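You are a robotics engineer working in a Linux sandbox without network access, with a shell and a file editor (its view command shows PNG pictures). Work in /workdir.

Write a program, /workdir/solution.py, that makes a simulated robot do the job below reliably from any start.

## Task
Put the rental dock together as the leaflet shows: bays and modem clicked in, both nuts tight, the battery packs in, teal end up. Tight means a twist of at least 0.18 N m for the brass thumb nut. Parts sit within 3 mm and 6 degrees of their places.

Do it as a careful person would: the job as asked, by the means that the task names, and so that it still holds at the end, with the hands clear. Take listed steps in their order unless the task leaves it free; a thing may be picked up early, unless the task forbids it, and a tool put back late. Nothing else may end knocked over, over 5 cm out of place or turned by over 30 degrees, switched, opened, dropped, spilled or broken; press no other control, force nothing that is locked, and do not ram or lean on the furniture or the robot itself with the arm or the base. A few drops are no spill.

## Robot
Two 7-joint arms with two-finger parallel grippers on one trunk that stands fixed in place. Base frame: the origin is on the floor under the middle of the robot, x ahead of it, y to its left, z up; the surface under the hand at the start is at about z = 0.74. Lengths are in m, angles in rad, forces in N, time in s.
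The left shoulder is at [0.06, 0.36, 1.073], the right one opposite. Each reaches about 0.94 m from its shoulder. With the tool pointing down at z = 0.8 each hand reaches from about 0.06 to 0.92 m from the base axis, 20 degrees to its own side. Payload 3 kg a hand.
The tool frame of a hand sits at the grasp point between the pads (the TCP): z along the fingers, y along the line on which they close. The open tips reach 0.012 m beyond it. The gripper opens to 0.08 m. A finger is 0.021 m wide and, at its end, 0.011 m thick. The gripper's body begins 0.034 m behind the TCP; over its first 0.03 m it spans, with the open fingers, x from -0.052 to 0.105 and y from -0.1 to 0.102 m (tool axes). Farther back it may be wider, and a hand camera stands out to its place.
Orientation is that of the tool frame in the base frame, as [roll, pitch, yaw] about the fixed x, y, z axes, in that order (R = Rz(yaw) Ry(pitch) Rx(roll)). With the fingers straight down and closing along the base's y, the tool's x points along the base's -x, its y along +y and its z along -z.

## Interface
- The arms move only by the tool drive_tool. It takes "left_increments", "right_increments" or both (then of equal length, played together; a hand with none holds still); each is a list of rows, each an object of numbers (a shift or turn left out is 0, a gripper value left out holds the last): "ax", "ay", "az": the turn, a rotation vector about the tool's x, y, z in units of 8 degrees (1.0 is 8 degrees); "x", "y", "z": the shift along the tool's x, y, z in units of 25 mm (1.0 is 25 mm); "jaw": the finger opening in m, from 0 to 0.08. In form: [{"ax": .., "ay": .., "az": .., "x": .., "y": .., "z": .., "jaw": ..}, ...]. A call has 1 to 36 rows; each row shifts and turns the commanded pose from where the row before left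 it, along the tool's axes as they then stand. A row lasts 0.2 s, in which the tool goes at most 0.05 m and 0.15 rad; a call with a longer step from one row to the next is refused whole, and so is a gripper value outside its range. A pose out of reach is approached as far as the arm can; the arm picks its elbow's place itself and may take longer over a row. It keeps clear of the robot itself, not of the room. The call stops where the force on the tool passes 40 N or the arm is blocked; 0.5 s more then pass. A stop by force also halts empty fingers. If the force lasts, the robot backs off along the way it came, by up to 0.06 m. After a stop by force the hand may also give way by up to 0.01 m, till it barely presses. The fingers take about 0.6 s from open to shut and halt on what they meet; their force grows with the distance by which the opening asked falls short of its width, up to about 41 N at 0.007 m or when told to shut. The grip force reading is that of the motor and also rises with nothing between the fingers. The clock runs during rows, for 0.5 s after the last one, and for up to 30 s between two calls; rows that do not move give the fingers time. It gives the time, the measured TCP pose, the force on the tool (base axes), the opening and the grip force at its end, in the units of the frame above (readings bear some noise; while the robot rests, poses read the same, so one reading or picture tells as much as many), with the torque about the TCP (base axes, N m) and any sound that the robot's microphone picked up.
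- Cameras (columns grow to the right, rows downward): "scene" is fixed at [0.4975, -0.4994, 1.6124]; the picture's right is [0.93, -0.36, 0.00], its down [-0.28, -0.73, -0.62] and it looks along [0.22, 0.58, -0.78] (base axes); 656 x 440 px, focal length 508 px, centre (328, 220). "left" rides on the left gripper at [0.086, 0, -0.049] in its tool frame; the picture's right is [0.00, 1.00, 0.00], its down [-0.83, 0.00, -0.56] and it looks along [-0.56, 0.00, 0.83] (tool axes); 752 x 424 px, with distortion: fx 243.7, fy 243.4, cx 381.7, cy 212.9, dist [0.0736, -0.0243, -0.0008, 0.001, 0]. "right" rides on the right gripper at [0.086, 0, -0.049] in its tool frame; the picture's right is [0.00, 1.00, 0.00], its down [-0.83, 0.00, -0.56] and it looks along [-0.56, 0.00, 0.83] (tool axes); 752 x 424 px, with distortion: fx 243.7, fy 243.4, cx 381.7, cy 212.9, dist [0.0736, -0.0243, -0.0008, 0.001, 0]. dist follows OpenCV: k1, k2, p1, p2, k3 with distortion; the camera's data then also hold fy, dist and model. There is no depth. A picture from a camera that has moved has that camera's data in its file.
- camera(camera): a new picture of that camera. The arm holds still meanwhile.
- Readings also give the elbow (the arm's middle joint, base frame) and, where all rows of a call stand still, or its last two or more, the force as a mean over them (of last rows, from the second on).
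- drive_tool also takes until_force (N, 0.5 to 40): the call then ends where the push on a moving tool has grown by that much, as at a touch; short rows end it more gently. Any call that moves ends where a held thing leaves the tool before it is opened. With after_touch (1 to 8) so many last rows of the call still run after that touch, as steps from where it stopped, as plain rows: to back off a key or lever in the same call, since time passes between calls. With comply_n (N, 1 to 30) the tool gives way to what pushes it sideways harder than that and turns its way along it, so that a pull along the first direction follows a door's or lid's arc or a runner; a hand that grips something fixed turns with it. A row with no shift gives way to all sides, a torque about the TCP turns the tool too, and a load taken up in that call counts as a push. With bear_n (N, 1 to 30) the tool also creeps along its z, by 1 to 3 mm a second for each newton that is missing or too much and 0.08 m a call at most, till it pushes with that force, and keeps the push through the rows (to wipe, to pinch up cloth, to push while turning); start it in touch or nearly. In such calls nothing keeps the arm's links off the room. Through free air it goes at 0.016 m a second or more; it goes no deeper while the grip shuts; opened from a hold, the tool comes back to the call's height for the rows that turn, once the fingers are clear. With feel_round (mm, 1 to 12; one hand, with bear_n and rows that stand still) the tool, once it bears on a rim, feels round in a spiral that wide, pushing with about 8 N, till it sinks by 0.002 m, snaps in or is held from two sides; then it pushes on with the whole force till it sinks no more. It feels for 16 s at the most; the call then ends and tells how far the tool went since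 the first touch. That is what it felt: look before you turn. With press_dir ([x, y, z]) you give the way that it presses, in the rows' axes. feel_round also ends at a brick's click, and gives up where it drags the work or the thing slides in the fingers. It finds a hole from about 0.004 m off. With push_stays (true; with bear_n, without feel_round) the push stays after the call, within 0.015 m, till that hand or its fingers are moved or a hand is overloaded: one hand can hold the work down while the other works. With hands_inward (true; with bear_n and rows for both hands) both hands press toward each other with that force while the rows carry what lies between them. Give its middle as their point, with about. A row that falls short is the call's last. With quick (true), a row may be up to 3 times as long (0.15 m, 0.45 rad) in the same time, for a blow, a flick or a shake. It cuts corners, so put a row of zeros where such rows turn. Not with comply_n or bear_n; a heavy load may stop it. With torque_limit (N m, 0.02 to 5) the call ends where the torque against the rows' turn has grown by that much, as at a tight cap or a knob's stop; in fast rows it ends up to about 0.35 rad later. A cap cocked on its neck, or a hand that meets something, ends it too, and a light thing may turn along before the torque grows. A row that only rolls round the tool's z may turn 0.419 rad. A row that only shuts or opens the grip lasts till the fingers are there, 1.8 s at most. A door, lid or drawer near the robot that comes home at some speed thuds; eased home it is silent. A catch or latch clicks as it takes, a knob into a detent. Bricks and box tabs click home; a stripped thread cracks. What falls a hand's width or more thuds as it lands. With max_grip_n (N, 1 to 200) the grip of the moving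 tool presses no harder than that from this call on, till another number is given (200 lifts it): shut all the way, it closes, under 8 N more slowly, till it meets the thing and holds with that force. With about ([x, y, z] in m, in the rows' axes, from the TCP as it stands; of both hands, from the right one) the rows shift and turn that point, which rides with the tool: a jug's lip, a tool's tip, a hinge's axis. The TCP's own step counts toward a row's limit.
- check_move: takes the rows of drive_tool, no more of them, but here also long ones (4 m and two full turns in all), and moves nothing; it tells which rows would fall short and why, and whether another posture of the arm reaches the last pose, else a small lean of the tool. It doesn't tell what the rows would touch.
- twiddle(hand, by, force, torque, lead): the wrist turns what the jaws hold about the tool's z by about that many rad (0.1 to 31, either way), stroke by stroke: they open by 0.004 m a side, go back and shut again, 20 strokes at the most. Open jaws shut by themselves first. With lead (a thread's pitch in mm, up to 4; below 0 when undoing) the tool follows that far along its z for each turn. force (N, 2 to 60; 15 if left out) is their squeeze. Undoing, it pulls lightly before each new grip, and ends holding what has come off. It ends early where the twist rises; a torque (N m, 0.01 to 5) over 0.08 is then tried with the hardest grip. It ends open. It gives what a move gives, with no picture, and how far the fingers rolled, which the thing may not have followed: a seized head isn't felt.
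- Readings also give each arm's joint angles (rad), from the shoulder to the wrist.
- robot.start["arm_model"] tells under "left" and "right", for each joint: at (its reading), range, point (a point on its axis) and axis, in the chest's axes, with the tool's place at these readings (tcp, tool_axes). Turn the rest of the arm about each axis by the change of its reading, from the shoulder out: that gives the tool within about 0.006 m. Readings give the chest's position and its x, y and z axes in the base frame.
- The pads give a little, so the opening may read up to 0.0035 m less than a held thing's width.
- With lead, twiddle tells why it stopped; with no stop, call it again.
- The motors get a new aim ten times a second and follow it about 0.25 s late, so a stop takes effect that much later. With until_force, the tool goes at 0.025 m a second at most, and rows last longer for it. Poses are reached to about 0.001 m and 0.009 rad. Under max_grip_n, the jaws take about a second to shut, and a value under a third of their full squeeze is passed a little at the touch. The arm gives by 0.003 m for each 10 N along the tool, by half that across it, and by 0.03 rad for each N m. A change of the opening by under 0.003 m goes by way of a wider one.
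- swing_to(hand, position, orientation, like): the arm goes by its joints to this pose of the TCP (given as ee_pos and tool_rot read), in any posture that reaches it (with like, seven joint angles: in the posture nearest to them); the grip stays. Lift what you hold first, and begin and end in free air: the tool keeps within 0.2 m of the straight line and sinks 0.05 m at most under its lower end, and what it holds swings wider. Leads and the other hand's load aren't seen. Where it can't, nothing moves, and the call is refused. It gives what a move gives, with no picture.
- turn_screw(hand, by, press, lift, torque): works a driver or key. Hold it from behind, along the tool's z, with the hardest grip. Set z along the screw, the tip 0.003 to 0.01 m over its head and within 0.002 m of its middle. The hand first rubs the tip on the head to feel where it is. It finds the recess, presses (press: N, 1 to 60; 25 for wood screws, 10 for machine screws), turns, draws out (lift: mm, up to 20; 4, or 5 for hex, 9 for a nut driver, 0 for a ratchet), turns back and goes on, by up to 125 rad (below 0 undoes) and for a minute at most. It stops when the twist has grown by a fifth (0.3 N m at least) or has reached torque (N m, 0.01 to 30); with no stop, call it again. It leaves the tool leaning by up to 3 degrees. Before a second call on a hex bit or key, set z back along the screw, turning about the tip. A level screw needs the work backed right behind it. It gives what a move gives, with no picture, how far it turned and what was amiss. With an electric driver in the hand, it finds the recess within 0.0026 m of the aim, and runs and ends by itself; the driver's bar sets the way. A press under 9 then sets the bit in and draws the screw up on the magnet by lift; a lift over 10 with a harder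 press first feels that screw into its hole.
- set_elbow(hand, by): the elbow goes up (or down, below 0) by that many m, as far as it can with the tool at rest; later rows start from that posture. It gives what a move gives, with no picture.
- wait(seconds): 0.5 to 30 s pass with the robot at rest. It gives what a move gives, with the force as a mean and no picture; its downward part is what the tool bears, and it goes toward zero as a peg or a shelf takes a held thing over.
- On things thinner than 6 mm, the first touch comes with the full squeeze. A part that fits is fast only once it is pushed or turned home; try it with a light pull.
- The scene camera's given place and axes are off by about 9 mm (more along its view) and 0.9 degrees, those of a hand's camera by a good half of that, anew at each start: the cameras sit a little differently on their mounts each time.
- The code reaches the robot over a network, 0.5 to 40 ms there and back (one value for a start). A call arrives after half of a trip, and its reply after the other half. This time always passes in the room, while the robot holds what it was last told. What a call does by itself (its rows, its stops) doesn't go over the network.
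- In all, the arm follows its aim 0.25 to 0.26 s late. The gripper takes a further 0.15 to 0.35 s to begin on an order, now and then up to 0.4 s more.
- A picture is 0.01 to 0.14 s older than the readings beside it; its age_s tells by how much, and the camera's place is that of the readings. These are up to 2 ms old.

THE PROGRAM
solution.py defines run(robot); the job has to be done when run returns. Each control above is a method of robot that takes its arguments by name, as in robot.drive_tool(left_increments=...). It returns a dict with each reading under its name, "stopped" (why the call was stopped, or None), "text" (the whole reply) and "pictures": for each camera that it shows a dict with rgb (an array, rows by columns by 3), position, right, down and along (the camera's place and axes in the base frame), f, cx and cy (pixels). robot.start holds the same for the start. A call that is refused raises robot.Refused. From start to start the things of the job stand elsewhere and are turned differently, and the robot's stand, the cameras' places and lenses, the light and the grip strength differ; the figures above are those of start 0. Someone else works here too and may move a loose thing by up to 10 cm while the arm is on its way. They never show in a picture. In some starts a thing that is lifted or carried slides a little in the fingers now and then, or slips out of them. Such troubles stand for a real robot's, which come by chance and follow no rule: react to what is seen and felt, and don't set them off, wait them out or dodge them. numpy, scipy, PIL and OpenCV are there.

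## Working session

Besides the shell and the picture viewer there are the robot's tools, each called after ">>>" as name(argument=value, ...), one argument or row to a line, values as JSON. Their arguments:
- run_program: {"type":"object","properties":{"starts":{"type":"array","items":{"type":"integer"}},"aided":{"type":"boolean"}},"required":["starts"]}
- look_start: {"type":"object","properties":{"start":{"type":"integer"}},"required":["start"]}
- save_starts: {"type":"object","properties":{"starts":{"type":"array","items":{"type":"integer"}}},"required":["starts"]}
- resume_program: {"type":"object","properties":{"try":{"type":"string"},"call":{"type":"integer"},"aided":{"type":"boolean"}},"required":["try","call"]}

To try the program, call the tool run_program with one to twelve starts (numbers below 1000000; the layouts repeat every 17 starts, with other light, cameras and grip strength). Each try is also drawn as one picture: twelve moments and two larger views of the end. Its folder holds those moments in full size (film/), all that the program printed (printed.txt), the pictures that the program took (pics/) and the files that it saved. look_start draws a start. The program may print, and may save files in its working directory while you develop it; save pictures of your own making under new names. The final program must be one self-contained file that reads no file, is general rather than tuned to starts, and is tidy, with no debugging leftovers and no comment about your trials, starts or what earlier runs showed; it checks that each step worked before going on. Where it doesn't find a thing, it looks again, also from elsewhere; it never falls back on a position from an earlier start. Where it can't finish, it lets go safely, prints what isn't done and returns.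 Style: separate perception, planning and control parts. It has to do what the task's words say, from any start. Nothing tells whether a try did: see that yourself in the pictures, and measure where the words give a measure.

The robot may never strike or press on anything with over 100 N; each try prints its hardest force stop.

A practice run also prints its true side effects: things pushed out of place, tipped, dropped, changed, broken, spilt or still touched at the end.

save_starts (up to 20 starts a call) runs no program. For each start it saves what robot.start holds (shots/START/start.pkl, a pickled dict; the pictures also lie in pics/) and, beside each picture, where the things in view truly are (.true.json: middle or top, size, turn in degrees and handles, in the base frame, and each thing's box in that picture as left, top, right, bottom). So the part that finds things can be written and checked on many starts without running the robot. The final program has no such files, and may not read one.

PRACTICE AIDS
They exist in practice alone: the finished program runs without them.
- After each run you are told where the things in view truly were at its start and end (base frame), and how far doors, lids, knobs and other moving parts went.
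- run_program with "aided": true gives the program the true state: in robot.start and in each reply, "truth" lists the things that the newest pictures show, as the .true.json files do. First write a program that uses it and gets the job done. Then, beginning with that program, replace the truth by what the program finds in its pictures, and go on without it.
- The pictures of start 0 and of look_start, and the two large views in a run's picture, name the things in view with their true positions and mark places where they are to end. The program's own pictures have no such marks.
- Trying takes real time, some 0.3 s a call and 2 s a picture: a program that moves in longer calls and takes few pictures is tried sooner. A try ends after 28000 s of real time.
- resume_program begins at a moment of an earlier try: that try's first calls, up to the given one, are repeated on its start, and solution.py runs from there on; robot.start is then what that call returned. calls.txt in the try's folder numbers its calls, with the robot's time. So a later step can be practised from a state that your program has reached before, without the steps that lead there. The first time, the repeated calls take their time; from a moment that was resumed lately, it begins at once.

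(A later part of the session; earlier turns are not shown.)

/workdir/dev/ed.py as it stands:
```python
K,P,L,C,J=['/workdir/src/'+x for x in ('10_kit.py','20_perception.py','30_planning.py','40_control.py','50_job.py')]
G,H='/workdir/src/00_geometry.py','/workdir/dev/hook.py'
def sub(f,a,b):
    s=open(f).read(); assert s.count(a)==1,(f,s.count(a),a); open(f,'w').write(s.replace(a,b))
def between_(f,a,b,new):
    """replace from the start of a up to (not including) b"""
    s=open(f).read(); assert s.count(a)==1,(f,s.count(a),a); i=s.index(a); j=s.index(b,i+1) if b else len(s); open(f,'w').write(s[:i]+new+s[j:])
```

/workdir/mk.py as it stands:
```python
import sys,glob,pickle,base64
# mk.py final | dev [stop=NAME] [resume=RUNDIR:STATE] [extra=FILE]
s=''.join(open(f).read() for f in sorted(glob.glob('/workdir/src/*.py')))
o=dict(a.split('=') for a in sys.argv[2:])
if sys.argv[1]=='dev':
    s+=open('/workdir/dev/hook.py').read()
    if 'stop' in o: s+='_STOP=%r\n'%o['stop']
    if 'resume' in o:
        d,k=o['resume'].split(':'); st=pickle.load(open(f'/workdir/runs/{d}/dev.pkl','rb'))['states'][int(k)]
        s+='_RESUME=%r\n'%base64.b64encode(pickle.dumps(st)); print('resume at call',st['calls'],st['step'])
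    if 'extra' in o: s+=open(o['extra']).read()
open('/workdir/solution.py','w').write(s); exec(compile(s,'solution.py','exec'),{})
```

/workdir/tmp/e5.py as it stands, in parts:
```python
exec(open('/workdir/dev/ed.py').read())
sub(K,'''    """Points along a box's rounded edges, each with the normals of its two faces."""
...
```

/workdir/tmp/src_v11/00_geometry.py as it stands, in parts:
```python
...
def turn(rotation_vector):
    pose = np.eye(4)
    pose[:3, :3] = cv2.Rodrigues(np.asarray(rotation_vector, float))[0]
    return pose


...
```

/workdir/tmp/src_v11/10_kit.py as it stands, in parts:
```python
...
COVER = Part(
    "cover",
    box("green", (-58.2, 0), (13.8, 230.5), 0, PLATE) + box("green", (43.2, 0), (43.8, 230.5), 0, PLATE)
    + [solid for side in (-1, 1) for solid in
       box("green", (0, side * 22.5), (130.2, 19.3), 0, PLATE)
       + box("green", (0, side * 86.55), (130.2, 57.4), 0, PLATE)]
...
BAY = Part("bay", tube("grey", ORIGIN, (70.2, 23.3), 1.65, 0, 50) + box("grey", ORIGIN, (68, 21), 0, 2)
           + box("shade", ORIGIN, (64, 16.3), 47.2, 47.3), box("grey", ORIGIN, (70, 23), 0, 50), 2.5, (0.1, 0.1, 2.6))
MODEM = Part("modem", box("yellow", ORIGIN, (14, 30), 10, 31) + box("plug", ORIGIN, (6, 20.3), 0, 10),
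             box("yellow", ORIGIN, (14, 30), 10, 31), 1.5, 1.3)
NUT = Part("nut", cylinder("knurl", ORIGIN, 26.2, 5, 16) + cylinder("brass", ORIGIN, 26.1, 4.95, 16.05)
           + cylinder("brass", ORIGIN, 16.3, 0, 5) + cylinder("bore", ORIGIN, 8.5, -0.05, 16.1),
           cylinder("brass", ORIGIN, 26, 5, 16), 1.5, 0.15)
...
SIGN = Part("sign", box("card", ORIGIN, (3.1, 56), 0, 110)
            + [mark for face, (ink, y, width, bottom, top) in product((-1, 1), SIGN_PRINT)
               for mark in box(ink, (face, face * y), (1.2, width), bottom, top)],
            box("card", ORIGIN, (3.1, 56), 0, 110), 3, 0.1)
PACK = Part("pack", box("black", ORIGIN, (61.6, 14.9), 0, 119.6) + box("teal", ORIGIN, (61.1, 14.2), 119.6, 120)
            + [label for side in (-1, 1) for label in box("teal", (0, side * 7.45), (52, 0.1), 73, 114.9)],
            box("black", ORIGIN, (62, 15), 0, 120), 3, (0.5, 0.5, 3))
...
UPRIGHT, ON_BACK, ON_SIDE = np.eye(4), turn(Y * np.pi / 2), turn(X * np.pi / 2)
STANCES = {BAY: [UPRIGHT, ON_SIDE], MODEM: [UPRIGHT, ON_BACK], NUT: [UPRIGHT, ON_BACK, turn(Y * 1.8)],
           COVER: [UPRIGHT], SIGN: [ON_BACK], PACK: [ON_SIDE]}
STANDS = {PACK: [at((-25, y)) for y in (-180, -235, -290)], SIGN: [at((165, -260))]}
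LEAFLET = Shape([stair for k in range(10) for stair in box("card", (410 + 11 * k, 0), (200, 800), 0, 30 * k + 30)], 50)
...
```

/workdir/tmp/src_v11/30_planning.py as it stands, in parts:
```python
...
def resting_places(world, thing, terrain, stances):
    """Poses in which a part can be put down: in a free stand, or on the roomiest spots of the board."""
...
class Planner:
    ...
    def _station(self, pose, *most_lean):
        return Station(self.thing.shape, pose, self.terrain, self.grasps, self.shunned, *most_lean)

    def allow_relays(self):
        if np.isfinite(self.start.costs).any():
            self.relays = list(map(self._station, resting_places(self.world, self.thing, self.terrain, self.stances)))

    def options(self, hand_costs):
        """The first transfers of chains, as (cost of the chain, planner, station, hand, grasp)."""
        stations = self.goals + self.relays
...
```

```bash
cd /workdir && cat src/20_perception.py | sed -n 1,360p
```

```text
# ======================================================================================
# Perception: the drawings are fitted to the hand cameras' pictures.
# ======================================================================================

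OPPONENT = np.array([[0.25, 0.25, 0.25], [0.707, 0, -0.707], [-0.408, 0.816, -0.408]], np.float32)
PALETTE = np.array(list(COLOURS.values()), np.float32)
HAND_MATERIAL = MATERIALS.index("hand")
UNMODELLED = [MATERIALS.index("room"), MATERIALS.index("table")]
GLOSSY = [MATERIALS.index("black"), MATERIALS.index("teal")]
BRASS, GLARE = [MATERIALS.index("brass"), MATERIALS.index("knurl")], 175  # with more green, brass mirrors a lamp
FARTHEST = 0.55  # pictures from farther away than this tell too little


def tone(rgb):
    """Brightness and two colour ratios, all as logarithms."""
    return np.log(np.maximum(rgb, 0) + 6) @ OPPONENT.T


class Camera:
    """A hand's camera; mount is how it sits compared with what the robot reports."""

    def __init__(self):
        self.mount = np.eye(4)
        self.gain = np.ones(3, np.float32)


class View:
    """One picture, balanced on the board's wood, with the fingers that show in it."""

    def __init__(self, picture, camera, fingers):
        self.camera, self.fingers = camera, fingers
        self.reported = shift(picture["position"])
        axes = np.column_stack([picture["right"], picture["down"], picture["along"]])
        self.reported[:3, :3] = Rotation.from_matrix(axes).as_matrix()
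        self.focal = np.array([picture["f"], picture.get("fy", picture["f"])])
        self.centre = np.array([picture["cx"], picture["cy"]]) - 0.5
        self.distortion = np.array(picture.get("dist", np.zeros(5)), float)
        rgb = cv2.GaussianBlur(np.asarray(picture["rgb"], np.float32), (0, 0), 0.6)
        red, green, blue = rgb[::4, ::4].reshape(-1, 3).T
        wood = (red > 60) & (abs(green - 0.76 * red) < 0.1 * red) & (abs(blue - 0.5 * red) < 0.14 * red)
        if wood.sum() > 1500:
            seen = np.array([np.percentile(channel[wood], 70) for channel in (red, green, blue)])
            camera.gain = (COLOURS["wood"] / seen).astype(np.float32)
        self.rgb = rgb * camera.gain

    @property
    def pose(self):
        return self.reported @ self.camera.mount

    def project(self, points):
        """Pixel places of points; those behind the camera land far outside the picture."""
        inward = inverse(self.pose).astype(points.dtype)
        x, y, depth = inward[:3, :3] @ points.reshape(-1, 3).T + inward[:3, 3:]
        x, y = x / np.maximum(depth, 1e-3), y / np.maximum(depth, 1e-3)
        k1, k2, p1, p2 = self.distortion[:4].tolist()
        r2 = np.minimum(x * x + y * y, 3.6)
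        radial = 1 + r2 * (k1 + k2 * r2) + 2 * p1 * y + 2 * p2 * x
        pixels = np.stack([(x * radial + p2 * r2) * self.focal[0] + self.centre[0],
                           (y * radial + p1 * r2) * self.focal[1] + self.centre[1]], -1)
        return pixels.reshape(*points.shape[:-1], 2)

    def rays(self, step):
        """Directions through a grid of pixels."""
        height, width = self.rgb.shape[:2]
        grid = np.stack(np.meshgrid(np.arange(0, width, step), np.arange(0, height, step)), -1) + (step - 1) / 2
        flat = cv2.undistortPoints(((grid - self.centre) / self.focal).reshape(-1, 1, 2), np.eye(3), self.distortion)
        return unit(np.dstack([flat.reshape(grid.shape), np.ones(grid.shape[:2])])) @ self.pose[:3, :3].T

    def colour_at(self, pixels):
        column, row = np.round(pixels).astype(int).T
        return self.rgb[row, column]

    def contains(self, pixels, border=0):
        (height, width), column, row = self.rgb.shape[:2], pixels[..., 0], pixels[..., 1]
        return (column >= border) & (row >= border) & (column < width - border) & (row < height - border)


Hits = namedtuple("Hits", "distance material owner solid normal")


def crossings(lows, highs, rays):
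    """How far from the origin rays enter and leave the slabs of boxes: by axis, box and ray."""
    reciprocal = (1 / rays.T[:, None]).astype(np.float32, order="C")
    a, b = (corners.T[..., None].astype(np.float32) * reciprocal for corners in (lows, highs))
    return np.minimum(a, b), np.maximum(a, b)


def cast(things, origin, directions):
    """What each ray from the origin meets first."""
    count = len(directions)
    hits = Hits(np.full(count, np.inf), np.zeros(count, int), np.full(count, -1), np.full(count, -1),
                np.tile(Z, (count, 1)))
    for owner, thing in enumerate(things):
        shape, rotation = thing.shape, thing.pose[:3, :3]
        start, rays = (origin - thing.pose[:3, 3]) @ rotation, directions @ rotation + 1e-12
        near, far = crossings(shape.low[None] - start, shape.high[None] - start, rays)
        chosen = np.flatnonzero(near.max(0)[0] < np.minimum(far.min(0)[0], hits.distance))
        if not len(chosen):
            continue
        rays = rays[chosen]
        near, far = crossings(shape.lows - start, shape.highs - start, rays)
        offsets = (start - (shape.lows + shape.highs) / 2)[:, :2]
        for k in np.flatnonzero(shape.rounds):
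            square = dot(rays[:, :2], rays[:, :2])
            closest = -rays[:, :2] @ offsets[k] / square
            radius = (shape.highs[k, 0] - shape.lows[k, 0]) / 2
            half = np.sqrt(np.maximum(closest ** 2 - (offsets[k] @ offsets[k] - radius ** 2) / square, 0))
            near[:2, k], far[:2, k] = closest - half, closest + half
        entry = near.max(0)
        entry[(entry >= far.min(0)) | (entry <= 0)] = np.inf
        distance = entry.min(0)
        nearer = np.flatnonzero(distance < hits.distance[chosen])
        chosen, solid, distance, rays = chosen[nearer], entry[:, nearer].argmin(0), distance[nearer], rays[nearer]
        axis = near[:, solid, nearer].argmax(0)
        normal = -np.eye(3)[axis] * np.sign(rays)
        curved = shape.rounds[solid] & (axis < 2)
        normal[curved, :2] = unit(offsets[solid] + rays[:, :2] * distance[:, None])[curved]
        hits.distance[chosen], hits.material[chosen] = distance, shape.materials[solid]
        hits.owner[chosen], hits.solid[chosen] = owner, solid
        hits.normal[chosen] = normal @ rotation.T
    return hits


def mirrors(hits, rays):
    """Where rays graze a glossy face, which then shows the colours of other things."""
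    return np.isin(hits.material, GLOSSY) & (abs(dot(hits.normal, rays)) < 0.3)


def tone_step(inside, outside, rays, backdrop):
    """The change of tone across edges; between materials, brightness counts only if it differs much.

    Where the drawings do not tell what shows outside, the colours of the backdrop stand in."""
    inner, outer = (PALETTE[hits.material] * (0.65 + 0.35 * np.maximum(hits.normal[:, 2:], -0.4))
                    for hits in (inside, outside))
    unknown = np.isin(outside.material, UNMODELLED) | mirrors(outside, rays)
    step = tone(np.where(unknown[:, None], backdrop, outer)) - tone(inner)
    step[:, 0] *= np.where(inside.material == outside.material, 1, np.clip(2.5 * abs(step[:, 0]) - 0.9, 0, 1))
    return step


# An outline's normals are one pixel long, and longer close up, where the drawings' slack shows.
Outline = namedtuple("Outline", "points pixels normals contrast")
SLACK = 0.4 * MM


def edge_aspect(edges, eye):
    """For edges seen from eye: the way across each in the picture, and how many of its faces show."""
    to_eye = unit(eye[..., None, :] - edges.point)
    across = unit(np.cross(edges.along, to_eye))
    across[dot(across, edges.first + edges.second) < 0] *= -1
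    faces = 1 * (dot(edges.first, to_eye) > 0) + (dot(edges.second, to_eye) > 0) + ~edges.first.any(1)
    return across, faces * (abs(dot(edges.along, to_eye)) < 0.97)


def outline(thing, view, others):
    """The points of a thing's edges that should show in a view, with the colour step there."""
    edges, eye = thing.shape.edges, view.pose[:3, 3]
    across, faces = edge_aspect(edges, apply(inverse(thing.pose), eye))
    corner, crease = edges.first + edges.second, faces[:, None] == 2
    points = apply(thing.pose, edges.point + edges.radius[:, None] * np.where(crease, unit(corner), across))
    keep = (faces > 0) & view.contains(view.project(points), 5) & (np.linalg.norm(points - eye, axis=1) < FARTHEST)
    sharp = apply(thing.pose, edges.point + edges.radius[:, None]
                  * np.where(corner.any(1)[:, None], corner, across))[keep]
    points = points[keep]
    across, along = (vectors[keep] @ thing.pose[:3, :3].T for vectors in (across, edges.along))
    distance = np.linalg.norm(sharp - eye, axis=1)
    aside = across * distance[:, None] / view.focal[0]
    scene = [thing, *others, *view.fingers]
    hits = cast(scene, eye, unit(np.vstack([sharp - aside, sharp + aside]) - eye))
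    inside, outside = map(Hits._make, zip(*(np.split(field, 2) for field in hits)))
    pixels = view.project(points)
    normals = unit(view.project(points + 1e-4 * along) - pixels)[:, ::-1] * (1, -1)
    normals[dot(normals, view.project(points + 1e-4 * across) - pixels) < 0] *= -1
    rays = unit(sharp - eye)
    contrast = tone_step(inside, outside, rays, view.colour_at(pixels + 4 * normals))
    contrast[np.isin(inside.material, BRASS) & (view.colour_at(pixels - 2 * normals)[:, 1] > GLARE)] = (-0.4, 0, 0)
    shows = (inside.owner == 0) & (outside.distance > distance - 5 * MM) & (inside.solid == edges.solid[keep])
    shows &= (outside.material != HAND_MATERIAL) & (np.linalg.norm(contrast, axis=1) > 0.08)
    shows &= ~(mirrors(inside, rays) & (thing.shape is PACK))
    normals *= np.hypot(1, SLACK * view.focal[0] / distance[:, None])
    return Outline(points[shows], pixels[shows], normals[shows], contrast[shows])


def find_edges(view, line, reach):
    """How far along its normal each outline point finds its colour step, and whether it does."""
    if not len(line.points):
        return np.zeros(0), np.zeros(0, bool)
    places = np.arange(-reach - 1.5, reach + 1.6, 0.5)
    grid = line.pixels[:, None] + places[:, None] * line.normals[:, None]
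    sideways = line.normals[:, None, ::-1] * (1, -1)
    profile = sum(cv2.remap(view.rgb, (grid + side * sideways).astype(np.float32), None, cv2.INTER_CUBIC)
                  for side in (-1, 0, 1)) / 3
    light, tones, places = abs(profile) ** 1.5 @ OPPONENT.T, tone(profile), places[3:-3]
    strength = np.linalg.norm(light[:, 3:-1] - light[:, 1:-3], axis=2)
    before, here, after = strength[:, :-2], strength[:, 1:-1], strength[:, 2:]
    contrast = line.contrast[:, None]
    evidence = dot(tones[:, 6:] - tones[:, :-6], contrast) / dot(contrast, contrast)
    peaks = (here >= before) & (here > after) & (evidence > 0.2)
    merit = np.where(peaks, np.minimum(evidence, 0.8) * here ** (2 / 3), 0) * np.exp(-(places / reach) ** 2)
    rows, best = np.arange(len(merit)), merit.argmax(1)
    before, here, after = before[rows, best], here[rows, best], after[rows, best]
    return places[best] + 0.25 * (before - after) / np.minimum(before - 2 * here + after, -1e-6), peaks[rows, best]


def outlines(things, view, others):
    """The joint outline of things that may hide each other."""
    lines = [outline(thing, view, [other for other in (*things, *others) if other is not thing]) for thing in things]
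    return Outline(*map(np.concatenate, zip(*lines)))


def agreement(things, views, others):
    """How many points of the things' outline the pictures confirm, and how many they should."""
    confirmed = []
    for view in views:
        offsets, found = find_edges(view, outlines(things, view, others), 2)
        confirmed.extend(found & (abs(offsets) < 1.2))
    return sum(confirmed), len(confirmed)


MOUNT_SPREAD = np.array([8 * MM] * 3 + [0.015] * 3)


def refine(things, views, others, spread, reaches=(4, 2, 2), frame=None, cameras=()):
    """Moves things as one, and the mounts of the cameras named, till their outline lies on the edges.

    spread tells how far they may shift along and turn about the axes of frame."""
    frame = shift(things[0].middle) if frame is None else frame
    within, mounts = [inverse(frame) @ thing.pose for thing in things], [camera.mount for camera in cameras]
    stiffness = np.diag(np.concatenate([spread] + [MOUNT_SPREAD] * len(cameras)) ** -2.0)
    state = np.zeros(len(stiffness))
    for reach in reaches:
        gaps, slopes = [], []
        for view in views:
            line = outlines(things, view, others)
            offsets, found = find_edges(view, line, reach)
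            points, pixels, normals = line.points[found], line.pixels[found], line.normals[found]
            normals /= dot(normals, normals)[:, None]
            gradient = np.stack([dot(view.project(points + 1e-5 * axis) - pixels, normals) / 1e-5
                                 for axis in (X, Y, Z)], -1)
            moved = frame @ shift(state[:3])
            movers = [(moved, 1)] + [(view.pose, -(camera is view.camera)) for camera in cameras]
            slopes.append(np.hstack([sign * part @ pose[:3, :3] for pose, sign in movers
                                     for part in (gradient, np.cross(points - pose[:3, 3], gradient))]))
            gaps.append(offsets[found])
        gaps, slopes = np.concatenate(gaps), np.concatenate(slopes)
        step = np.zeros(len(state))
        for scale in np.geomspace(reach, 0.35 * reach, 8):
            weights = 1 / (1 + ((gaps - slopes @ step) / scale) ** 2) ** 2
            information = slopes.T @ (slopes * weights[:, None]) + stiffness
            step = np.linalg.solve(information, slopes.T @ (weights * gaps) - stiffness @ state)
        state += step
        for thing, pose in zip(things, within):
            thing.pose = frame @ nudge(state[:6]) @ pose
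        for index, (camera, mount) in enumerate(zip(cameras, mounts), 1):
            camera.mount = mount @ nudge(state[6 * index:6 * index + 6])


def nearest_views(views, point, border=0, count=6):
    """The views that show a point from nearest."""
    showing = [view for view in views if view.contains(view.project(point), border)]
    return sorted(showing, key=lambda view: np.linalg.norm(view.pose[:3, 3] - point))[:count]


TONE_LOW, TONE_STEP, TONE_BINS = np.array([1.6, -1.3, -0.4]), np.array([0.15, 0.05, 0.025]), (18, 64, 64)


def colour_bins(rgb):
    return np.ravel_multi_index(np.moveaxis(((tone(rgb) - TONE_LOW) / TONE_STEP).astype(int), -1, 0), TONE_BINS, "clip")


def colour_shares(bins, blur):
    counts = np.bincount(bins, minlength=np.prod(TONE_BINS)).reshape(TONE_BINS).astype(np.float32)
    return gaussian_filter(counts, blur).ravel() / len(bins)


@lru_cache(None)
def usual_colours(material, count=40000):
    """How often a material shows each colour: in light and shade, tinted by the wood, with a sheen of other things."""
    random, light = np.random.default_rng(0), (PALETTE / 255) ** 2.2
    around = light[[MATERIALS.index(name) for name in ("wood", "teal", "steel", "steel")]]
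    around /= around.mean(1, keepdims=True)
    shade = np.exp(random.normal(0.15, 0.3, (count, 1)) - random.exponential(0.9, (count, 1)))
    tint = around[0] ** random.normal(0, 0.1, (count, 1))
    sheen = around[random.integers(4, size=count)] * (random.exponential(1, (count, 1)) ** 2 - 0.15)
    mixed = light[material] * shade * tint + sheen * SHEEN.get(MATERIALS[material], 0.004)
    bins = colour_bins(255 * np.clip(mixed, 0, 1) ** (1 / 2.2))
    return 0.9 * colour_shares(bins, 1) + 0.1 * colour_shares(bins, (2, 4, 4)) + 0.003 / np.prod(TONE_BINS)


Aspects = namedtuple("Aspects", "direction points material area")


@lru_cache(None)
def aspects_of(part, count=500):
    """For directions all round a part: points spread evenly over what shows of it, and its area as seen."""
    aspects, scatter = [], np.arange(4 * count)[:, None] * (0.7548777, 0.5698403) % 1 - 0.5
    for rank in np.arange(400) + 0.5:
        direction = apply(turn(Z * 2.39996 * rank) @ turn(Y * np.arccos(1 - rank / 200)), Z)
        first = unit(np.cross(direction, np.eye(3)[part.size.argmax()] + 1e-3))
        plane = np.array([first, np.cross(direction, first)])
        extent = abs(plane) @ part.size
        eye, rays = part.middle + direction * 10, unit(scatter * extent @ plane - direction * 10)
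        hits = cast([Thing(part, UPRIGHT)], eye, rays)
        chosen = np.resize(np.flatnonzero(hits.owner == 0), count)
        aspects.append((direction, eye + rays[chosen] * hits.distance[chosen, None], hits.material[chosen],
                        extent.prod() * (hits.owner == 0).mean()))
    return Aspects(*(np.array(field, kind) for field, kind in zip(zip(*aspects), (float, np.float32, int, float))))


Backdrop = namedtuple("Backdrop", "colour likelihood depth")


def backdrop(view, things):
    """For a view at half size: each pixel's colour, how well the known things explain it, and how far off they are."""
    rays, size = view.rays(4), (view.rgb.shape[1] // 2, view.rgb.shape[0] // 2)
    hits = cast(things + view.fingers, view.pose[:3, 3], rays.reshape(-1, 3))
    material, depth = (cv2.resize(field.reshape(rays.shape[:2]).astype(np.float32), size, interpolation=cv2.INTER_NEAREST)
                       for field in (hits.material, np.minimum(hits.distance, 2)))
    colour, likelihood = colour_bins(cv2.resize(view.rgb, size, interpolation=cv2.INTER_AREA)), np.zeros_like(depth)
    for kind in np.unique(material).astype(int):
        shares = colour_shares(colour[material == kind], 0.7)
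        if kind not in UNMODELLED + [HAND_MATERIAL]:
            shares = np.sqrt(shares * usual_colours(kind))
        likelihood = np.maximum(likelihood, shares[colour] * cv2.dilate(np.uint8(material == kind), None))
    return Backdrop(colour, likelihood, cv2.erode(depth, None) + 6 * MM)


class Evidence:
    """Scores many poses of a part at once by how much better it explains the pixels than the known things do."""

    def __init__(self, part, backdrops):
        self.part, self.aspects, self.maps = part, aspects_of(part), {}
        self.kinds = np.unique(part.materials)
        self.layers = np.searchsorted(self.kinds, self.aspects.material)
        for view, (colour, likelihood, depth) in backdrops.items():
            own = np.array([usual_colours(kind)[colour] for kind in self.kinds])
            doubt = 0.15 * np.maximum(own.max(0), likelihood)
            self.maps[view] = np.log((own + doubt) / (likelihood + doubt)).astype(np.float32) / 2, depth

    def _read(self, view, points, layers):
        odds, depth = self.maps[view]
        pixels, rays = view.project(points) + 0.5, points - view.pose[:3, 3].astype(np.float32)
        shows = view.contains(pixels)
        cells = ((pixels[..., 1] / 2).astype(int) * depth.shape[1] + (pixels[..., 0] / 2).astype(int)) * shows
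        shows &= dot(rays, rays) < depth.take(cells) ** 2
        return odds.take(cells + layers * depth.size) * shows, shows

    def presence(self, points):
        """How much the views speak for some piece of the part at each point, from -1 to 1."""
        layers = np.arange(len(self.kinds))[:, None]
        readings = [self._read(view, points.reshape(-1, 3).astype(np.float32), layers) for view in self.maps]
        presence = sum(odds.max(0) for odds, _ in readings) / (sum(shows for _, shows in readings) + 0.5)
        return presence.reshape(points.shape[:-1])

    def views_of(self, pose):
        return nearest_views(self.maps, apply(pose, self.part.middle), -0.7 * max(self.part.size) / MM / 2)

    def score(self, poses, views, samples=None):
        """The evidence for each pose, as a share of what a part of average outline in full view could have."""
        total, most = np.zeros(len(poses)), 0.3 / 0.3 ** 2
```

```bash
cd /workdir && cat src/20_perception.py | sed -n 361,700p
```

```text
        rotations, places = poses[:, :3, :3].astype(np.float32), poses[:, None, :3, 3].astype(np.float32)
        for view in views:
            eyes = ((view.pose[:3, 3] - places) @ rotations)[:, 0] - self.part.middle
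            aspect = (eyes @ self.aspects.direction.T).argmax(1)
            points = self.aspects.points[aspect, :samples] @ rotations.transpose(0, 2, 1) + places
            odds, _ = self._read(view, points, self.layers[aspect, :samples])
            total, most = total + odds.mean(1) * self.aspects.area[aspect] / dot(eyes, eyes), most + 1 / dot(eyes, eyes)
        return total / most / self.aspects.area.mean()

    def climb(self, pose, spread, samples):
        """A random search round a pose, narrowing down; returns the better of the best pose and its lookalike."""
        random, views = np.random.default_rng(0), self.views_of(pose)
        frame = shift(apply(pose, self.part.middle))
        within, best = inverse(frame) @ pose, np.zeros(6)
        for scale in np.geomspace(1, 0.2, 5):
            steps = best + random.normal(size=(80, 6)) * spread * scale
            moves = np.tile(np.eye(4), (len(steps), 1, 1))
            moves[:, :3, :3], moves[:, :3, 3] = Rotation.from_rotvec(steps[:, 3:]).as_matrix(), steps[:, :3]
            best = steps[np.argsort(-self.score(frame @ moves @ within, views, samples))[:5]].mean(0)
        poses = np.array(lookalikes(self.part, frame @ nudge(best) @ within))
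        scores = self.score(poses, views)
        return scores.max(), poses[scores.argmax()]

    def best_of(self, poses, count):
        """The best scoring of many poses, leaving out those much like a better one."""
        middles = poses[:, :3] @ np.r_[self.part.middle, 1]
        cells, scores, best = np.round(middles[:, :2] / 0.06) @ (100, 1), np.ones(len(poses)), []
        for cell in np.unique(cells):
            members = np.flatnonzero(cells == cell)
            for chunk in np.array_split(members, len(members) // 1500 + 1):
                scores[chunk] += self.score(poses[chunk], self.views_of(poses[members[len(members) // 2]]), 32)
        while len(best) < count and scores.max() > 0:
            best.append(poses[scores.argmax()])
            distance = np.linalg.norm(middles - middles[scores.argmax()], axis=1) / max(self.part.size)
            scores[distance < 0.6] = 1 + (scores[distance < 0.6] - 1) * 0.9
            scores[(distance < 0.4) & (parallelism(self.part, poses, best[-1]) > 0.85)] = 0
        return best


class Terrain:
    """The height of things over each square millimetre, also widened by two safety margins."""

    CORNER, CELLS = np.array([0.25, -0.8]), (1600, 1000)

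    def __init__(self, things):
        self.exact = np.zeros(self.CELLS, np.float32)
        patches = [thing.points[thing.shape.edges.solid == solid]
                   for thing in things for solid in set(thing.shape.edges.solid)]
        for patch in sorted(patches, key=lambda patch: patch[:, 2].max()):
            cells = np.round(np.column_stack(self._cells(patch))).astype(np.int32)
            cv2.fillConvexPoly(self.exact, cv2.convexHull(cells), patch[:, 2].max())
        self.narrow, self.wide = (cv2.dilate(self.exact, cv2.getStructuringElement(cv2.MORPH_ELLIPSE, (size, size)))
                                  for size in (5, 13))

    def _cells(self, points):
        return [((points[..., axis] - self.CORNER[axis]) / MM).astype(np.float32) for axis in (0, 1)]

    def under(self, points, heights):
        return cv2.remap(heights, *np.atleast_2d(*self._cells(points)), cv2.INTER_NEAREST).reshape(points.shape[:-1])

    def gaps(self, points, heights):
        return points[..., 2] - self.under(points, heights)

    def bears(self, thing):
        """Whether a thing neither floats above the terrain nor is sunk into it."""
        points = apply(thing.pose, thing.shape.skin)
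        return self.gaps(points, self.narrow).min() < 4 * MM and (self.gaps(points, self.exact) < -5 * MM).mean() < 0.1


def lookalikes(part, pose):
    """The poses of a part that give its hull the same place."""
    middle = shift(part.hull.middle)
    axes = {CASE: [0 * Z, Z], COVER: [0 * Z, Z]}.get(part, [0 * Z, X])
    return [pose @ middle @ turn(axis * np.pi) @ inverse(middle) for axis in axes]


def parallelism(part, poses, pose):
    """The cosine of the widest angle between those axes of poses that tell on a part's hull."""
    return abs((poses * pose)[..., :3, 2 * part.round:3].sum(-2)).min(-1)


def proposals(evidence, area, terrain, step, count=20000):
    """Poses round the points above the terrain where a part's colours show; half are level, half turned at random."""
    part, random, wide = evidence.part, np.random.default_rng(0), evidence.part in (COVER, CASE)
    axes = [np.arange(low, high, step) for low, high in (*area.T, BOARD_LEVEL + np.array([0, 0.17]))]
    grid = np.stack(np.meshgrid(*axes), -1).reshape(len(axes[1]), -1, 3)
    grid = grid[(terrain.gaps(grid, terrain.exact) > -0.2 * part.size[2])
                & (terrain.gaps(grid, terrain.wide) < 0.6 * max(part.size))]
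    probes = np.array([0 * X, X, Y, -X, -Y]) * np.median(part.size) * (0.3 if wide else 0.15)
    presence = evidence.presence(grid[:, None] + probes).mean(1)
    chances = np.maximum(presence - min(presence.max() - 0.35, 0.15), 0) ** 3
    level = [turn(Z * yaw) @ stance for yaw in np.arange(0, 2 * np.pi, 0.1)
             for stance in ([UPRIGHT] if wide else [UPRIGHT, ON_BACK, ON_SIDE])]
    poses = np.array(level)[random.integers(len(level), size=count)]
    turns = random.normal(size=(count // 2, 4)) * ((0.15, 0.15, 1, 1) if wide else 1)
    poses[::2, :3, :3] = Rotation.from_quat(turns).as_matrix()
    poses[:, :3, 3] = random.choice(grid, count, p=chances / chances.sum()) + random.uniform(-0.5, 0.5, (count, 3)) * step
    return poses @ shift(-part.middle)


FREE = np.array([3 * MM, 3 * MM, 3 * MM, 0.05, 0.05, 0.08])
RESTING = np.array([3 * MM, 3 * MM, 1e-6, 1e-6, 1e-6, 0.08])
SLIDING = np.array([0.3 * MM, 0.5 * MM, 4 * MM, 0.0005, 0.002, 0.0005])
PIVOTING = np.array([3 * MM, 0.5 * MM, 3 * MM, 0.0005, 0.12, 0.0005])
SEATED = np.array([0.5 * MM, 0.5 * MM, 0.5 * MM, 0.03, 0.03, 0.02])
RESTARTS = np.random.default_rng(0).normal(size=(16, 6)) * np.r_[0, 0, np.linspace(0.7, 2, 14)][:, None]


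def share(things, views, others):
    """The part of the things' outline that the pictures confirm."""
    confirmed, expected = agreement(things, views, others)
    return confirmed / max(expected, 20)


def lies_flat(thing):
    return abs(thing.pose[2, :3]).max() > 1 - 1e-5


def laid_flat(thing, terrain):
    """The thing set exactly on the face and the level that it nearly lies on, or None."""
    axis = abs(thing.pose[2, :3]).argmax()
    up = thing.pose[:3, axis] * np.sign(thing.pose[2, axis])
    middle = shift(thing.middle)
    flat = Thing(thing.shape, middle @ turn(unit(np.cross(up, Z)) * np.arccos(min(up[2], 1)))
                 @ inverse(middle) @ thing.pose)
    drop = min(terrain.under(apply(flat.pose, flat.shape.skin), terrain.exact) - flat.bottom, key=abs)
    flat.pose = shift(Z * drop) @ flat.pose
    return flat if abs(drop) < 6 * MM else None


def overlap(first, second):
    """Whether the middle of either thing lies in the other's hull."""
    return any((abs(apply(inverse(a.pose), apply(b.pose, b.shape.hull.middle)) - a.shape.hull.middle)
                < a.shape.hull.size / 2 + 5 * MM).all() for a, b in ((first, second), (second, first)))


# A sighting's merit adds what its edges and its colours say; share is that of its outline that is confirmed.
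Sighting = namedtuple("Sighting", "merit share thing")


def sightings_near(pose, evidence, others, terrain):
    """Fits a pose and its lookalike to the edges, each both freely and laid flat."""
    part, views = evidence.part, evidence.views_of(pose)
    for guess in lookalikes(part, pose) if views else ():
        free = Thing(part, guess)
        refine([free], views, others, FREE, (9, 5, 3, 2) if max(part.size) > 0.1 else (4, 3, 2))
        flat = laid_flat(free, terrain)
        if flat:
            refine([flat], views, others, RESTING, (4, 3, 2))
        for thing in filter(None, (flat, free)):
            confirmed, expected = agreement([thing], views, others)
            edges = (confirmed - (0.34 if thing is flat else 0.4) * expected) / len(part.corners) / (len(views) + 1)
            colours = evidence.score(thing.pose[None], views)[0]
            yield Sighting(5 * edges + colours, confirmed / max(expected, 20), thing)


def search(part, backdrops, others, area, terrain, likely=()):
    """Sightings of a part at some likely poses and, in any attitude, at the most promising places of an area."""
    evidence, step = Evidence(part, backdrops), np.clip(np.median(part.size) / 6, 5 * MM, 14 * MM)
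    spread = np.repeat([step, np.clip(18 * MM / max(part.size), 0.12, 0.5)], 3)
    likely = [pose for pose in likely if evidence.score(pose[None], evidence.views_of(pose))[0] > -0.1]
    guesses, tried = likely + evidence.best_of(proposals(evidence, area, terrain, step), 16), []
    for score, pose in sorted((evidence.climb(pose, spread, 64) for pose in guesses), key=lambda pair: -pair[0]):
        if score > 0 and len(tried) < 8 and sum(overlap(Thing(part, pose), other) for other in tried) < 5:
            thing = Thing(part, evidence.climb(pose, spread / 2, 300)[1])
            if not any(np.linalg.norm(thing.middle - other.middle) < 3 * MM
                       and parallelism(part, thing.pose, other.pose) > 0.98 for other in tried):
                tried.append(thing)
    return [sighting for pose in likely + [thing.pose for thing in tried]
            for sighting in sightings_near(pose, evidence, others, terrain)]


def rough_case_pose(views, top=CASE):
    """The pose of the case, with its front toward the robot, from a sighting of it or its cover; or None."""
    plain = [Thing(Shape(box("wood", (700, 0), (900, 1400), -8, 0), 500), shift(Z * BOARD_LEVEL))]
    sightings = search(top, {view: backdrop(view, plain) for view in views}, [],
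                       np.array([[0.4, -0.5], [1.0, 0.5]]), Terrain(plain))
    for merit, _, thing in sorted(sightings, key=lambda sighting: -sighting.merit):
        if merit > 0 and tilt(thing.pose) < 0.2 and thing.pose[0, 0] > 0:
            return shift(np.r_[thing.middle[:2], BOARD_LEVEL]) @ turn(Z * heading(thing.pose))
    return None


class World:
    """What is known of the work: the board, the case, the loose parts and those built in."""

    # Shares of confirmed outline: a thing counts as gone; as there; as fairly fitted; as well fitted.
    GONE, SEEN, FAIR, SURE = 0.3, 0.42, 0.55, 0.85
    CONVINCING = 0.15  # the least product of a sighting's merit and share

    def __init__(self):
        self.board = self.case = None
        self.loose, self.built, self.last_seen = [], {}, {}

    def around(self, thing=None):
        return [other for other in (self.board, self.case, *self.built.values(), *self.loose) if other is not thing]

    def terrain(self, without=None):
        return Terrain([*self.around(without), Thing(LEAFLET, self.board.pose)])

    def on_dock(self, thing):
        """Whether some of a thing lies over the case."""
        points = apply(inverse(self.case.pose), thing.points)
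        return (abs(points[:, :2]) < CASE.size[:2] / 2).all(1).any()

    def goal(self, step):
        """Where a step's part is to sit; a host that is the same half turned counts as facing like the case."""
        host = self.built.get(step.host, self.case).pose
        yaw = heading(self.case.pose) + wrap(heading(host) - heading(self.case.pose), np.pi)
        return shift(host[:3, 3]) @ turn(Z * yaw) @ step.place

    def missing(self):
        known = [thing.shape for thing in self.around()]
        return [part for part, count in KIT.items() if known.count(part) < count]

    def spot_case(self, views):
        """Finds the case roughly anywhere in front of the robot."""
        pose = rough_case_pose(views)
        if pose is not None:
            self.case, self.board = Thing(CASE, pose), Thing(BOARD, pose)
        return pose is not None

    def calibrate(self, views, wider_views):
        """Finds the case and the cameras' mounts together, from views all round the case."""
        cameras = list(dict.fromkeys(view.camera for view in views))
        spread = np.array([0.02, 0.02, 0.01, 0.0005, 0.0005, 0.1])
        self.case.pose = shift(np.r_[self.case.pose[:2, 3], BOARD_LEVEL]) @ turn(Z * heading(self.case.pose))
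        for camera in cameras:
            own = [view for view in views if view.camera is camera]
            refine([self.case], own, [], spread, (14, 10, 7, 5, 3, 3, 2, 2), cameras=[camera])
        refine([self.case], views + wider_views, [], spread, (3, 2, 2), cameras=cameras)
        self.board.pose = self.case.pose
        return all(share([self.case], [view for view in views if view.camera is camera], []) > 0.55
                   for camera in cameras)

    def expect_in_stands(self):
        self.loose = [Thing(part, self.board.pose @ place) for part, places in STANDS.items() for place in places]

    def follow(self, thing, views, spreads=None, frame=None, near=None):
        """Fits a thing anew near its last pose or another one, the case with all that is built into it.

        Each further spread has to fit clearly better. Tells whether the pictures show the thing there."""
        group = [thing, *self.built.values()] if thing is self.case else [thing]
        others = [other for other in self.around() if other not in group]
        jump, best, fitted = np.eye(4) if near is None else near @ inverse(thing.pose), 0, []
        frame = shift(thing.middle) if frame is None else frame
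        for rank, spread in enumerate(spreads or [RESTING if lies_flat(thing) else FREE]):
            for count, step in enumerate(RESTARTS[:3 if thing is self.case else None]):
                moved = jump @ frame @ nudge(step * spread) @ inverse(frame)
                trial = [Thing(member.shape, moved @ member.pose) for member in group]
                refine(trial, views, others, spread, (9, 5, 3, 2) if count else (4, 2, 2), moved @ frame)
                merit = share(trial, views, others) * (1 if count else 1.05) - 0.12 * rank
                if merit > best:
                    best, fitted = merit, trial
                if best > self.SURE - 0.12 * rank:
                    break
            if best > self.FAIR:
                break
        for member, found in zip(group, fitted if best > self.SEEN else ()):
            spin = rotation_between(member.pose, found.pose)[2] * member.shape.round
            member.pose = found.pose @ turn(Z * -spin)
        return best > self.SEEN

    def forget(self, thing):
        self.loose.remove(thing)
        self.last_seen[thing.shape] = thing.pose

    def drop_absent(self, views, things):
        """Forgets those of the things that pictures should show well but do not; tells whether there were any."""
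        before = len(self.loose)
        for thing in list(things):
            good = [view for view in nearest_views(views, thing.middle, 50)
                    if np.linalg.norm(view.pose[:3, 3] - thing.middle) < 0.4]
            confirmed, expected = agreement([thing], good, self.around(thing))
            enough = expected >= 0.15 * len(thing.shape.corners) or expected >= 60
            if enough and confirmed < self.GONE * expected and not self.follow(thing, good):
                self.forget(thing)
        return len(self.loose) < before

    def likely_poses(self, part):
        """Where a part is kept, belongs or was last seen, unless one is known to be there."""
        poses = [self.board.pose @ place for place in STANDS.get(part, ())]
        poses += [self.last_seen[part]] if part in self.last_seen else []
        poses += [raised(self.goal(step), step.inside / 2) for step in STEPS
                  if step.part is part and step.host in (None, *self.built)]
        return [pose for pose in poses
                if not any(other.shape is part and overlap(Thing(part, pose), other) for other in self.around())]

    def is_credible(self, thing, views, terrain):
        """Whether a thing that was sighted rests on or in something, is no known one, and shows in two views."""
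        if not (terrain.bears(thing) or any(np.linalg.norm(Thing(thing.shape, pose).middle - thing.middle) < 8 * MM
                                            for pose in self.likely_poses(thing.shape))):
            return False
        witnesses = sum(agreement([thing], [view], self.around())[0] >= 12 for view in views)
        return witnesses > 1 and not any(overlap(thing, other) for other in self.loose)

    def discover(self, parts, views):
        """Takes in the most convincing sighting of any of the parts; tells whether there is one."""
        others, terrain = self.around(), self.terrain()
        backdrops = {view: backdrop(view, others) for view in views}
        area = self.board.pose[:2, 3] + BOARD_AREA + [[-0.03], [0.03]]
        sightings = [sighting for part in parts
                     for sighting in search(part, backdrops, others, area, terrain, self.likely_poses(part))]
        for merit, confirmed, thing in sorted(sightings, key=lambda sighting: -sighting.merit):
            if merit * confirmed > self.CONVINCING and confirmed > self.SEEN and self.is_credible(thing, views, terrain):
                self.loose.append(thing)
                return True
        return False

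    def take_stock(self, views):
        """Checks what is known against the pictures and searches them for what is missing."""
        if not self.follow(self.case, nearest_views(views, self.case.middle, -100)):
            self.follow(self.case, views, near=rough_case_pose(views, COVER if "cover" in self.built else CASE))
        self.drop_absent(views, self.loose)
        for group in ([COVER], [PACK, SIGN], [BAY], [MODEM, NUT]):
            while parts := [part for part in group if part in self.missing()]:
                if not self.discover(parts, views):
                    break

    def adopt(self, step, tolerance):
        """Counts a loose thing as built in if it sits in a step's place; tells whether one does."""
        goal = self.goal(step)
        for thing in self.loose if step.name not in self.built else ():
            miss = thing.middle - apply(goal, step.part.middle)
            miss[2] -= np.clip(miss[2], 0, THREAD_LENGTH + 2 * MM) * (step.part is NUT)
            facing = step.part.half_turn or thing.pose[:3, 0] @ goal[:3, 0] > 0
            if thing.shape is step.part and np.linalg.norm(miss) < tolerance and facing and tilt(thing.pose) < 0.2:
                self.loose.remove(thing)
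                self.built[step.name] = thing
                break
        return step.name in self.built

    def doubt(self, step):
        """Counts a step's part as loose again until it is seen in its place anew."""
        if step.name in self.built:
            self.loose.append(self.built.pop(step.name))
```

```bash
cd /workdir && export OMP_NUM_THREADS=1 OPENBLAS_NUM_THREADS=1 && python - <<'E'
exec(open('dev/ed.py').read())
between_(K,"STANCES = {BAY","STANDS = ",'''# How a part may be put down; from the leaning stances it drops onto its broad side by itself.
STANCES = {BAY: [UPRIGHT, ON_SIDE, turn(X * 1.9)], COVER: [UPRIGHT], SIGN: [ON_BACK], PACK: [ON_SIDE],
           MODEM: [UPRIGHT, ON_BACK, turn(Y * 2.0), turn(X * 0.45) @ ON_BACK], NUT: [UPRIGHT, ON_BACK, turn(Y * 1.8)]}
''')
sub(L,'''        if np.isfinite(self.start.costs).any():
            self.relays = list(map(self._station, resting_places(self.world, self.thing, self.terrain, self.stances)))
''','''        if np.isfinite(self.start.costs).any():
            self.relays = [self._station(pose) for pose in
                           resting_places(self.world, self.thing, self.terrain, self.stances)
                           if self.goals or np.linalg.norm((pose - self.thing.pose)[:2, 3]) > 0.05]
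''')
E
python mk.py dev && time python dev/d3.py 12 modem:flip modem:side bay_2:flip
```

```text
modem:flip {'3': 5, '4': 3, 'NONE': 4} 106s
     NONE L8 n1 [-108.   42.   16.] 
     NONE L12 n4 [ 21. 143.  16.] 
     NONE L12 n8 [44. 13. 27.] 
     NONE L13 n10 [-113.   54.   16.] 
modem:side {'2w': 1, '3': 2, 'NONE': 3, '4w': 1, '2': 4, '4': 1} 86s
     2w L14 n0 [115. 225.  15.] |l t0 l0.7/0.9|r t0 l0.0/0.0 bend -0.84
     NONE L12 n4 [ 21. 143.  15.] 
     NONE L12 n8 [44. 13. 27.] 
     4w L7 n9 [ 80. 160.  15.] |l t90 l0.1/1.0|l t90 l0.4/0.0|l t0 l0.8/0.8|l t0 l0.0/0.0 bend -1.33
bay_2:flip {'3': 9, '4': 1, 'NONE': 2} 99s
     NONE L14 n2 [-21. 164.  25.] 
     NONE L7 n6 [ 31. 150.  25.] 
real	4m51.619s
user	9m10.421s
sys	0m6.361s
```

```bash
cd /workdir && ls runs | tr '\n' ' ' ; ls runs/033_start75; cat summ.py | head -40; cat dev/hook.py
```

```text
003_start0 004_start0 005_start0 006_start0 007_start0 008_start0 009_start0 010_start0 011_start0 012_start0 013_start0 014_start0 015_start0 016_start0 017_start0 018_start0 018_start1 018_start10 018_start11 018_start2 018_start3 018_start4 018_start5 018_start6 018_start7 018_start8 018_start9 019_start3 020_start0 020_start11 020_start18 020_start2 020_start20 020_start23 020_start26 020_start27 020_start29 020_start4 020_start5 020_start8 021_start1 022_start9 023_start1 023_start10 023_start3 023_start7 024_start7 025_start7 026_start34 026_start36 026_start38 026_start39 026_start40 026_start42 026_start43 026_start45 026_start46 026_start47 026_start48 026_start49 027_start51 027_start53 028_start51 028_start53 029_start54 029_start55 029_start56 029_start57 029_start58 029_start59 029_start60 029_start61 030_start62 030_start63 030_start64 030_start65 030_start66 030_start67 031_start65 032_start68 032_start69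 032_start74 033_start70 033_start72 033_start75 033_start76 calls.txt
dev.pkl
dev.txt
film
film.png
pics
printed.txt
solution.py
import json,glob,pickle,sys
for s in sorted(int(p.split('/')[1]) for p in glob.glob('shots/*')):
    th={}
    for c in ['scene','left','right']:
        for t in json.load(open(f'shots/{s}/pics/000_{c}.true.json'))['things']:
            th[(t['name'],tuple(t['centre']))]=t
    st=pickle.load(open(f'shots/{s}/start.pkl','rb'))
    print('start',s,st['left_ee_pos'],st['right_ee_pos'],st['chest position'] if 'chest position' in st else '')
    print('   ',' | '.join(f"{k[0].split()[-1]} {k[1][0]:.3f} {k[1][1]:.3f} {k[1][2]:.3f} {t['yaw']:.0f}" for k,t in sorted(th.items())))

# ---------------- dev hook ----------------
import pickle as _pk, time as _tm, traceback as _tb, base64 as _b64
_S=dict(calls=0,pics=0,truth=[],job=None,log=[],views={},follows=[],states=[],t0=_tm.time())
_SH={'case':CASE,'cover':COVER,'bay':BAY,'modem':MODEM,'nut':NUT,'sign':SIGN,'pack':PACK,'board':BOARD}
_NM={v:k for k,v in _SH.items()}
def _log(*a):
    j=_S['job']; _S['log'].append('%4d %5.0f '%(_S['calls'],j.link.readings['clock'] if j else 0)+' '.join(str(x) for x in a))
def _f(v,n=1): return '('+' '.join('%.*f'%(n,x) for x in v)+')'
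def _err(t):
    nm={'modem':'plug'}.get(_NM[t.shape],_NM[t.shape]); c=[x for x in _S['truth'] if x['name'].endswith(nm)]
    if not c: return ''
    x=min(c,key=lambda x:np.linalg.norm(np.array(x['centre'])-t.middle))
    dy=0 if t.shape.round else np.degrees(wrap(heading(t.pose)-np.radians(x['yaw']+90),np.pi if t.shape.half_turn else 2*np.pi))
    return 'err%s y%.0f tilt%.1f/%s'%(_f((t.middle-x['centre'])*1e3),dy,np.degrees(tilt(t.pose)),x['tilt'])
class _Robot:
    def __init__(s,r): s.r=r; s.start=r.start; s.Refused=r.Refused
    def __getattr__(s,n):
        def f(**k):
            try: rep=getattr(s.r,n)(**k)
            except s.r.Refused as e: _log('REFUSED',n,e); raise
            _S['calls']+=1
            if n=='camera': _S['pics']+=1; _S['truth']=rep.get('truth',[])
            elif n=='check_move':
                if 'every row is in' not in rep['text']: _log('check',rep['text'][:200])
            else:
                h='left' if 'left_increments' in k else 'right'; heard=[l for l in rep['text'].split('\n') if 'heard' in l]
                if 'feel_round' in k: _log('   FEEL',[l for l in rep['text'].split('\n') if not l.startswith(('left_','right_','chest','clock'))])
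                if rep['stopped'] or heard or k.get('until_force',6) not in (6,7) or 'bear_n' in k or k.get('torque_limit')==0.12: _log('  ',n[:5],h[0],' '.join('%s=%s'%(a[:5],b) for a,b in k.items() if 'incr' not in a and a!='press_dir'),_f(rep[h+'_ee_pos'],4),'F',_f(rep[h+'_wrist_force']),'T%.2f'%rep[h+'_ft_torque'][2],'w',rep[h+'_width'],(rep['stopped'] or '')[:130].replace('stopped in ','').split(';')[0].replace(' (left hand)','').replace(' (right hand)','').replace('the force on the tool changed by as much as was asked','touch'),*heard)
            return rep
        return f
def _wrap(cls,name,before=None,after=None):
    g=getattr(cls,name)
    def f(self,*a,**k):
        c=before(self,*a,**k) if before else None
        try: r=g(self,*a,**k)
        except Trouble as e:
            if not getattr(e,'seen',0): _log('TROUBLE in',name,e); e.seen=1
            raise
        if after: after(self,r,c,*a,**k)
        return r
    setattr(cls,name,f)
def _snap(w): return dict(board=w.board.pose,case=w.case.pose,loose=[(_NM[t.shape],t.pose) for t in w.loose],built={k:(_NM[t.shape],t.pose) for k,t in w.built.items()})
def _view(s,v,c,pic):
    v.id=len(_S['views']); v.tool=s.pose
    _S['views'][v.id]=dict(side=s.side,pic=_S['pics'],data={k:x for k,x in pic.items() if k!='rgb'},tool=s.pose,opening=s.opening,gain=s.camera.gain,truth=_S['truth'])
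_wrap(Arm,'view',after=_view)
def _fb(w,t,views,spread=None,frame=None,near=None): return dict(world=_snap(w),index=w.around().index(t),views=[v.id for v in views],spread=spread,frame=frame,before=t.pose,calls=_S['calls'])
def _fa(w,r,c,t,views,spread=None,frame=None,near=None):
    c.update(ok=r,after=t.pose); _S['follows'].append(c); g=[t,*w.built.values()] if t is w.case else [t]
    a=agreement(g,views,[o for o in w.around() if o not in g]); m=t.shape.middle
    _log('   follow#%d'%(len(_S['follows'])-1),_NM[t.shape],'held' if frame is not None else '','ok' if r else 'LOST','%.2f/%d'%(a[0]/max(a[1],1),a[1]),'d',_f((apply(t.pose,m)-apply(c['before'],m))*1e3),_f(np.degrees(rotation_between(c['before'],t.pose))),_err(t))
_wrap(World,'follow',_fb,_fa)
def _sa(w,r,c,views):
    _S['follows'].append(dict(stock=True,world=c[1],views=[v.id for v in views]))
    _log('stock#%d'%(len(_S['follows'])-1),len(views),'views %.0fs'%(_tm.time()-c[0]),'missing',[p.name for p in w.missing()])
    tr=_S['truth']; _S['truth']=[x for v in views for x in _S['views'][v.id]['truth']]
    for t in [w.case]+w.loose:
        if t not in c[2]: _log('      ',_NM[t.shape],_f(t.middle,3),'%.2f'%share([t],views,w.around(t)),_err(t))
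    _S['truth']=tr
_wrap(World,'take_stock',lambda w,v:(_tm.time(),_snap(w),list(w.loose)),_sa)
_wrap(World,'spot_case',lambda *a:_tm.time(),lambda w,r,c,v:_log('spot',r,r and _err(w.case),'%.0fs'%(_tm.time()-c)))
_wrap(World,'calibrate',None,lambda w,r,c,v,v2:_log('calib',r,_err(w.case),_f([share([w.case],[x for x in v if x.camera is a.camera],[]) for a in _S['job'].arms.values()],2)))
def _adv(j,step,*a):
    _S['step']=step
    _S['states'].append(dict(calls=_S['calls'],step=step.name,world=_snap(j.world),mounts={h:(a.camera.mount,a.camera.gain) for h,a in j.arms.items()},done=list(j.done))); _log('==',step.name,'state',len(_S['states'])-1,'real %.0f'%(_tm.time()-_S['t0']))
_wrap(Job,'advance',_adv)
def _ch(j,t,c,step):
    if t is None: return _log('plan NONE')
    a,b=t.thing.pose@t.grasp.pose,t.goal@t.grasp.pose; _log('plan',t.side,t.thing.shape.name,'direct' if t.final else 'RELAY to '+_f(t.goal[:3,3],3)+' t%.0f'%np.degrees(tilt(t.goal)),'from',_f(t.thing.middle,3),'t%.0f w%.0f o%.0f lean %.1f/%.1f yaw %.1f/%.1f'%(np.degrees(tilt(t.thing.pose)),t.grasp.width*1e3,t.opening*1e3,lean(a),lean(b),hand_yaw(t.side,a),hand_yaw(t.side,b)),'cost %.2f %.0fs'%(t.grasp.cost,_tm.time()-c))
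_wrap(Job,'choose',lambda *a:_tm.time(),_ch)
_wrap(Job,'inspect',None,lambda j,r,c,a,t:_log('   inspect',_f((t.middle-apply(j.world.goal(_S['step']),t.shape.middle))*1e3),'tilt %.1f'%np.degrees(tilt(t.pose))))
_wrap(Arm,'take',None,lambda a,r,c,*x:_log('   took',a.opening,a.reading('grasp_force')))
_wrap(Arm,'screw',lambda a,s,h:_log('   screw',a.side,len(s),'lean %.1f h %.1f'%(lean(s[0]),h*1e3)),lambda a,r,c,*x:_log('   twist',r))
_MOST=14
def _hb(j):
    _log('hunt',*[_f(p,3) for p in j.suspects])
    if j.hunts>=_MOST: raise RuntimeError('too many hunts')
_wrap(Job,'hunt',_hb)
_wrap(Arm,'drag',lambda a,m:_log('   drag',a.side,_f(m*1e3),'lean %.1f'%lean(a.pose)))
for _n in ('drag_free','approach','pick','lower','insert','set_down','tighten','free_hands','survey','review','leave'): _wrap(Job,_n)
_wrap(Job,'__init__',None,lambda j,r,c,robot:_S.update(job=j))
def _restore(w,s):
    w.board=Thing(BOARD,s['board']); w.case=Thing(CASE,s['case']); w.loose=[Thing(_SH[n],p) for n,p in s['loose']]; w.built={k:Thing(_SH[n],p) for k,(n,p) in s['built'].items()}
_run=run
_RESUME=None; _STOP=None
def run(robot):
    global STEPS
    if _RESUME:
        st=_pk.loads(_b64.b64decode(_RESUME)); STEPS=[s for s in STEPS if s.name not in st['done']]; _S['calls']=st['calls']
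        def survey(j):
            _restore(j.world,st['world'])
            for h,a in j.arms.items(): a.camera.mount,a.camera.gain=st['mounts'][h]
        Job.survey=survey
    if _STOP: Job.review=lambda j:None
    if _STOP: STEPS=STEPS[:[s.name for s in STEPS].index(_STOP)+1]
    try: _run(_Robot(robot))
    except Exception: _log(_tb.format_exc()); raise
    finally:
        _log('end real %.0f'%(_tm.time()-_S['t0']))
        open('dev.txt','w').write('\n'.join(_S['log'])+'\n')
        _pk.dump(dict(views=_S['views'],follows=_S['follows'],states=_S['states'],mounts={h:a.camera.mount for h,a in _S['job'].arms.items()}),open('dev.pkl','wb'))
```

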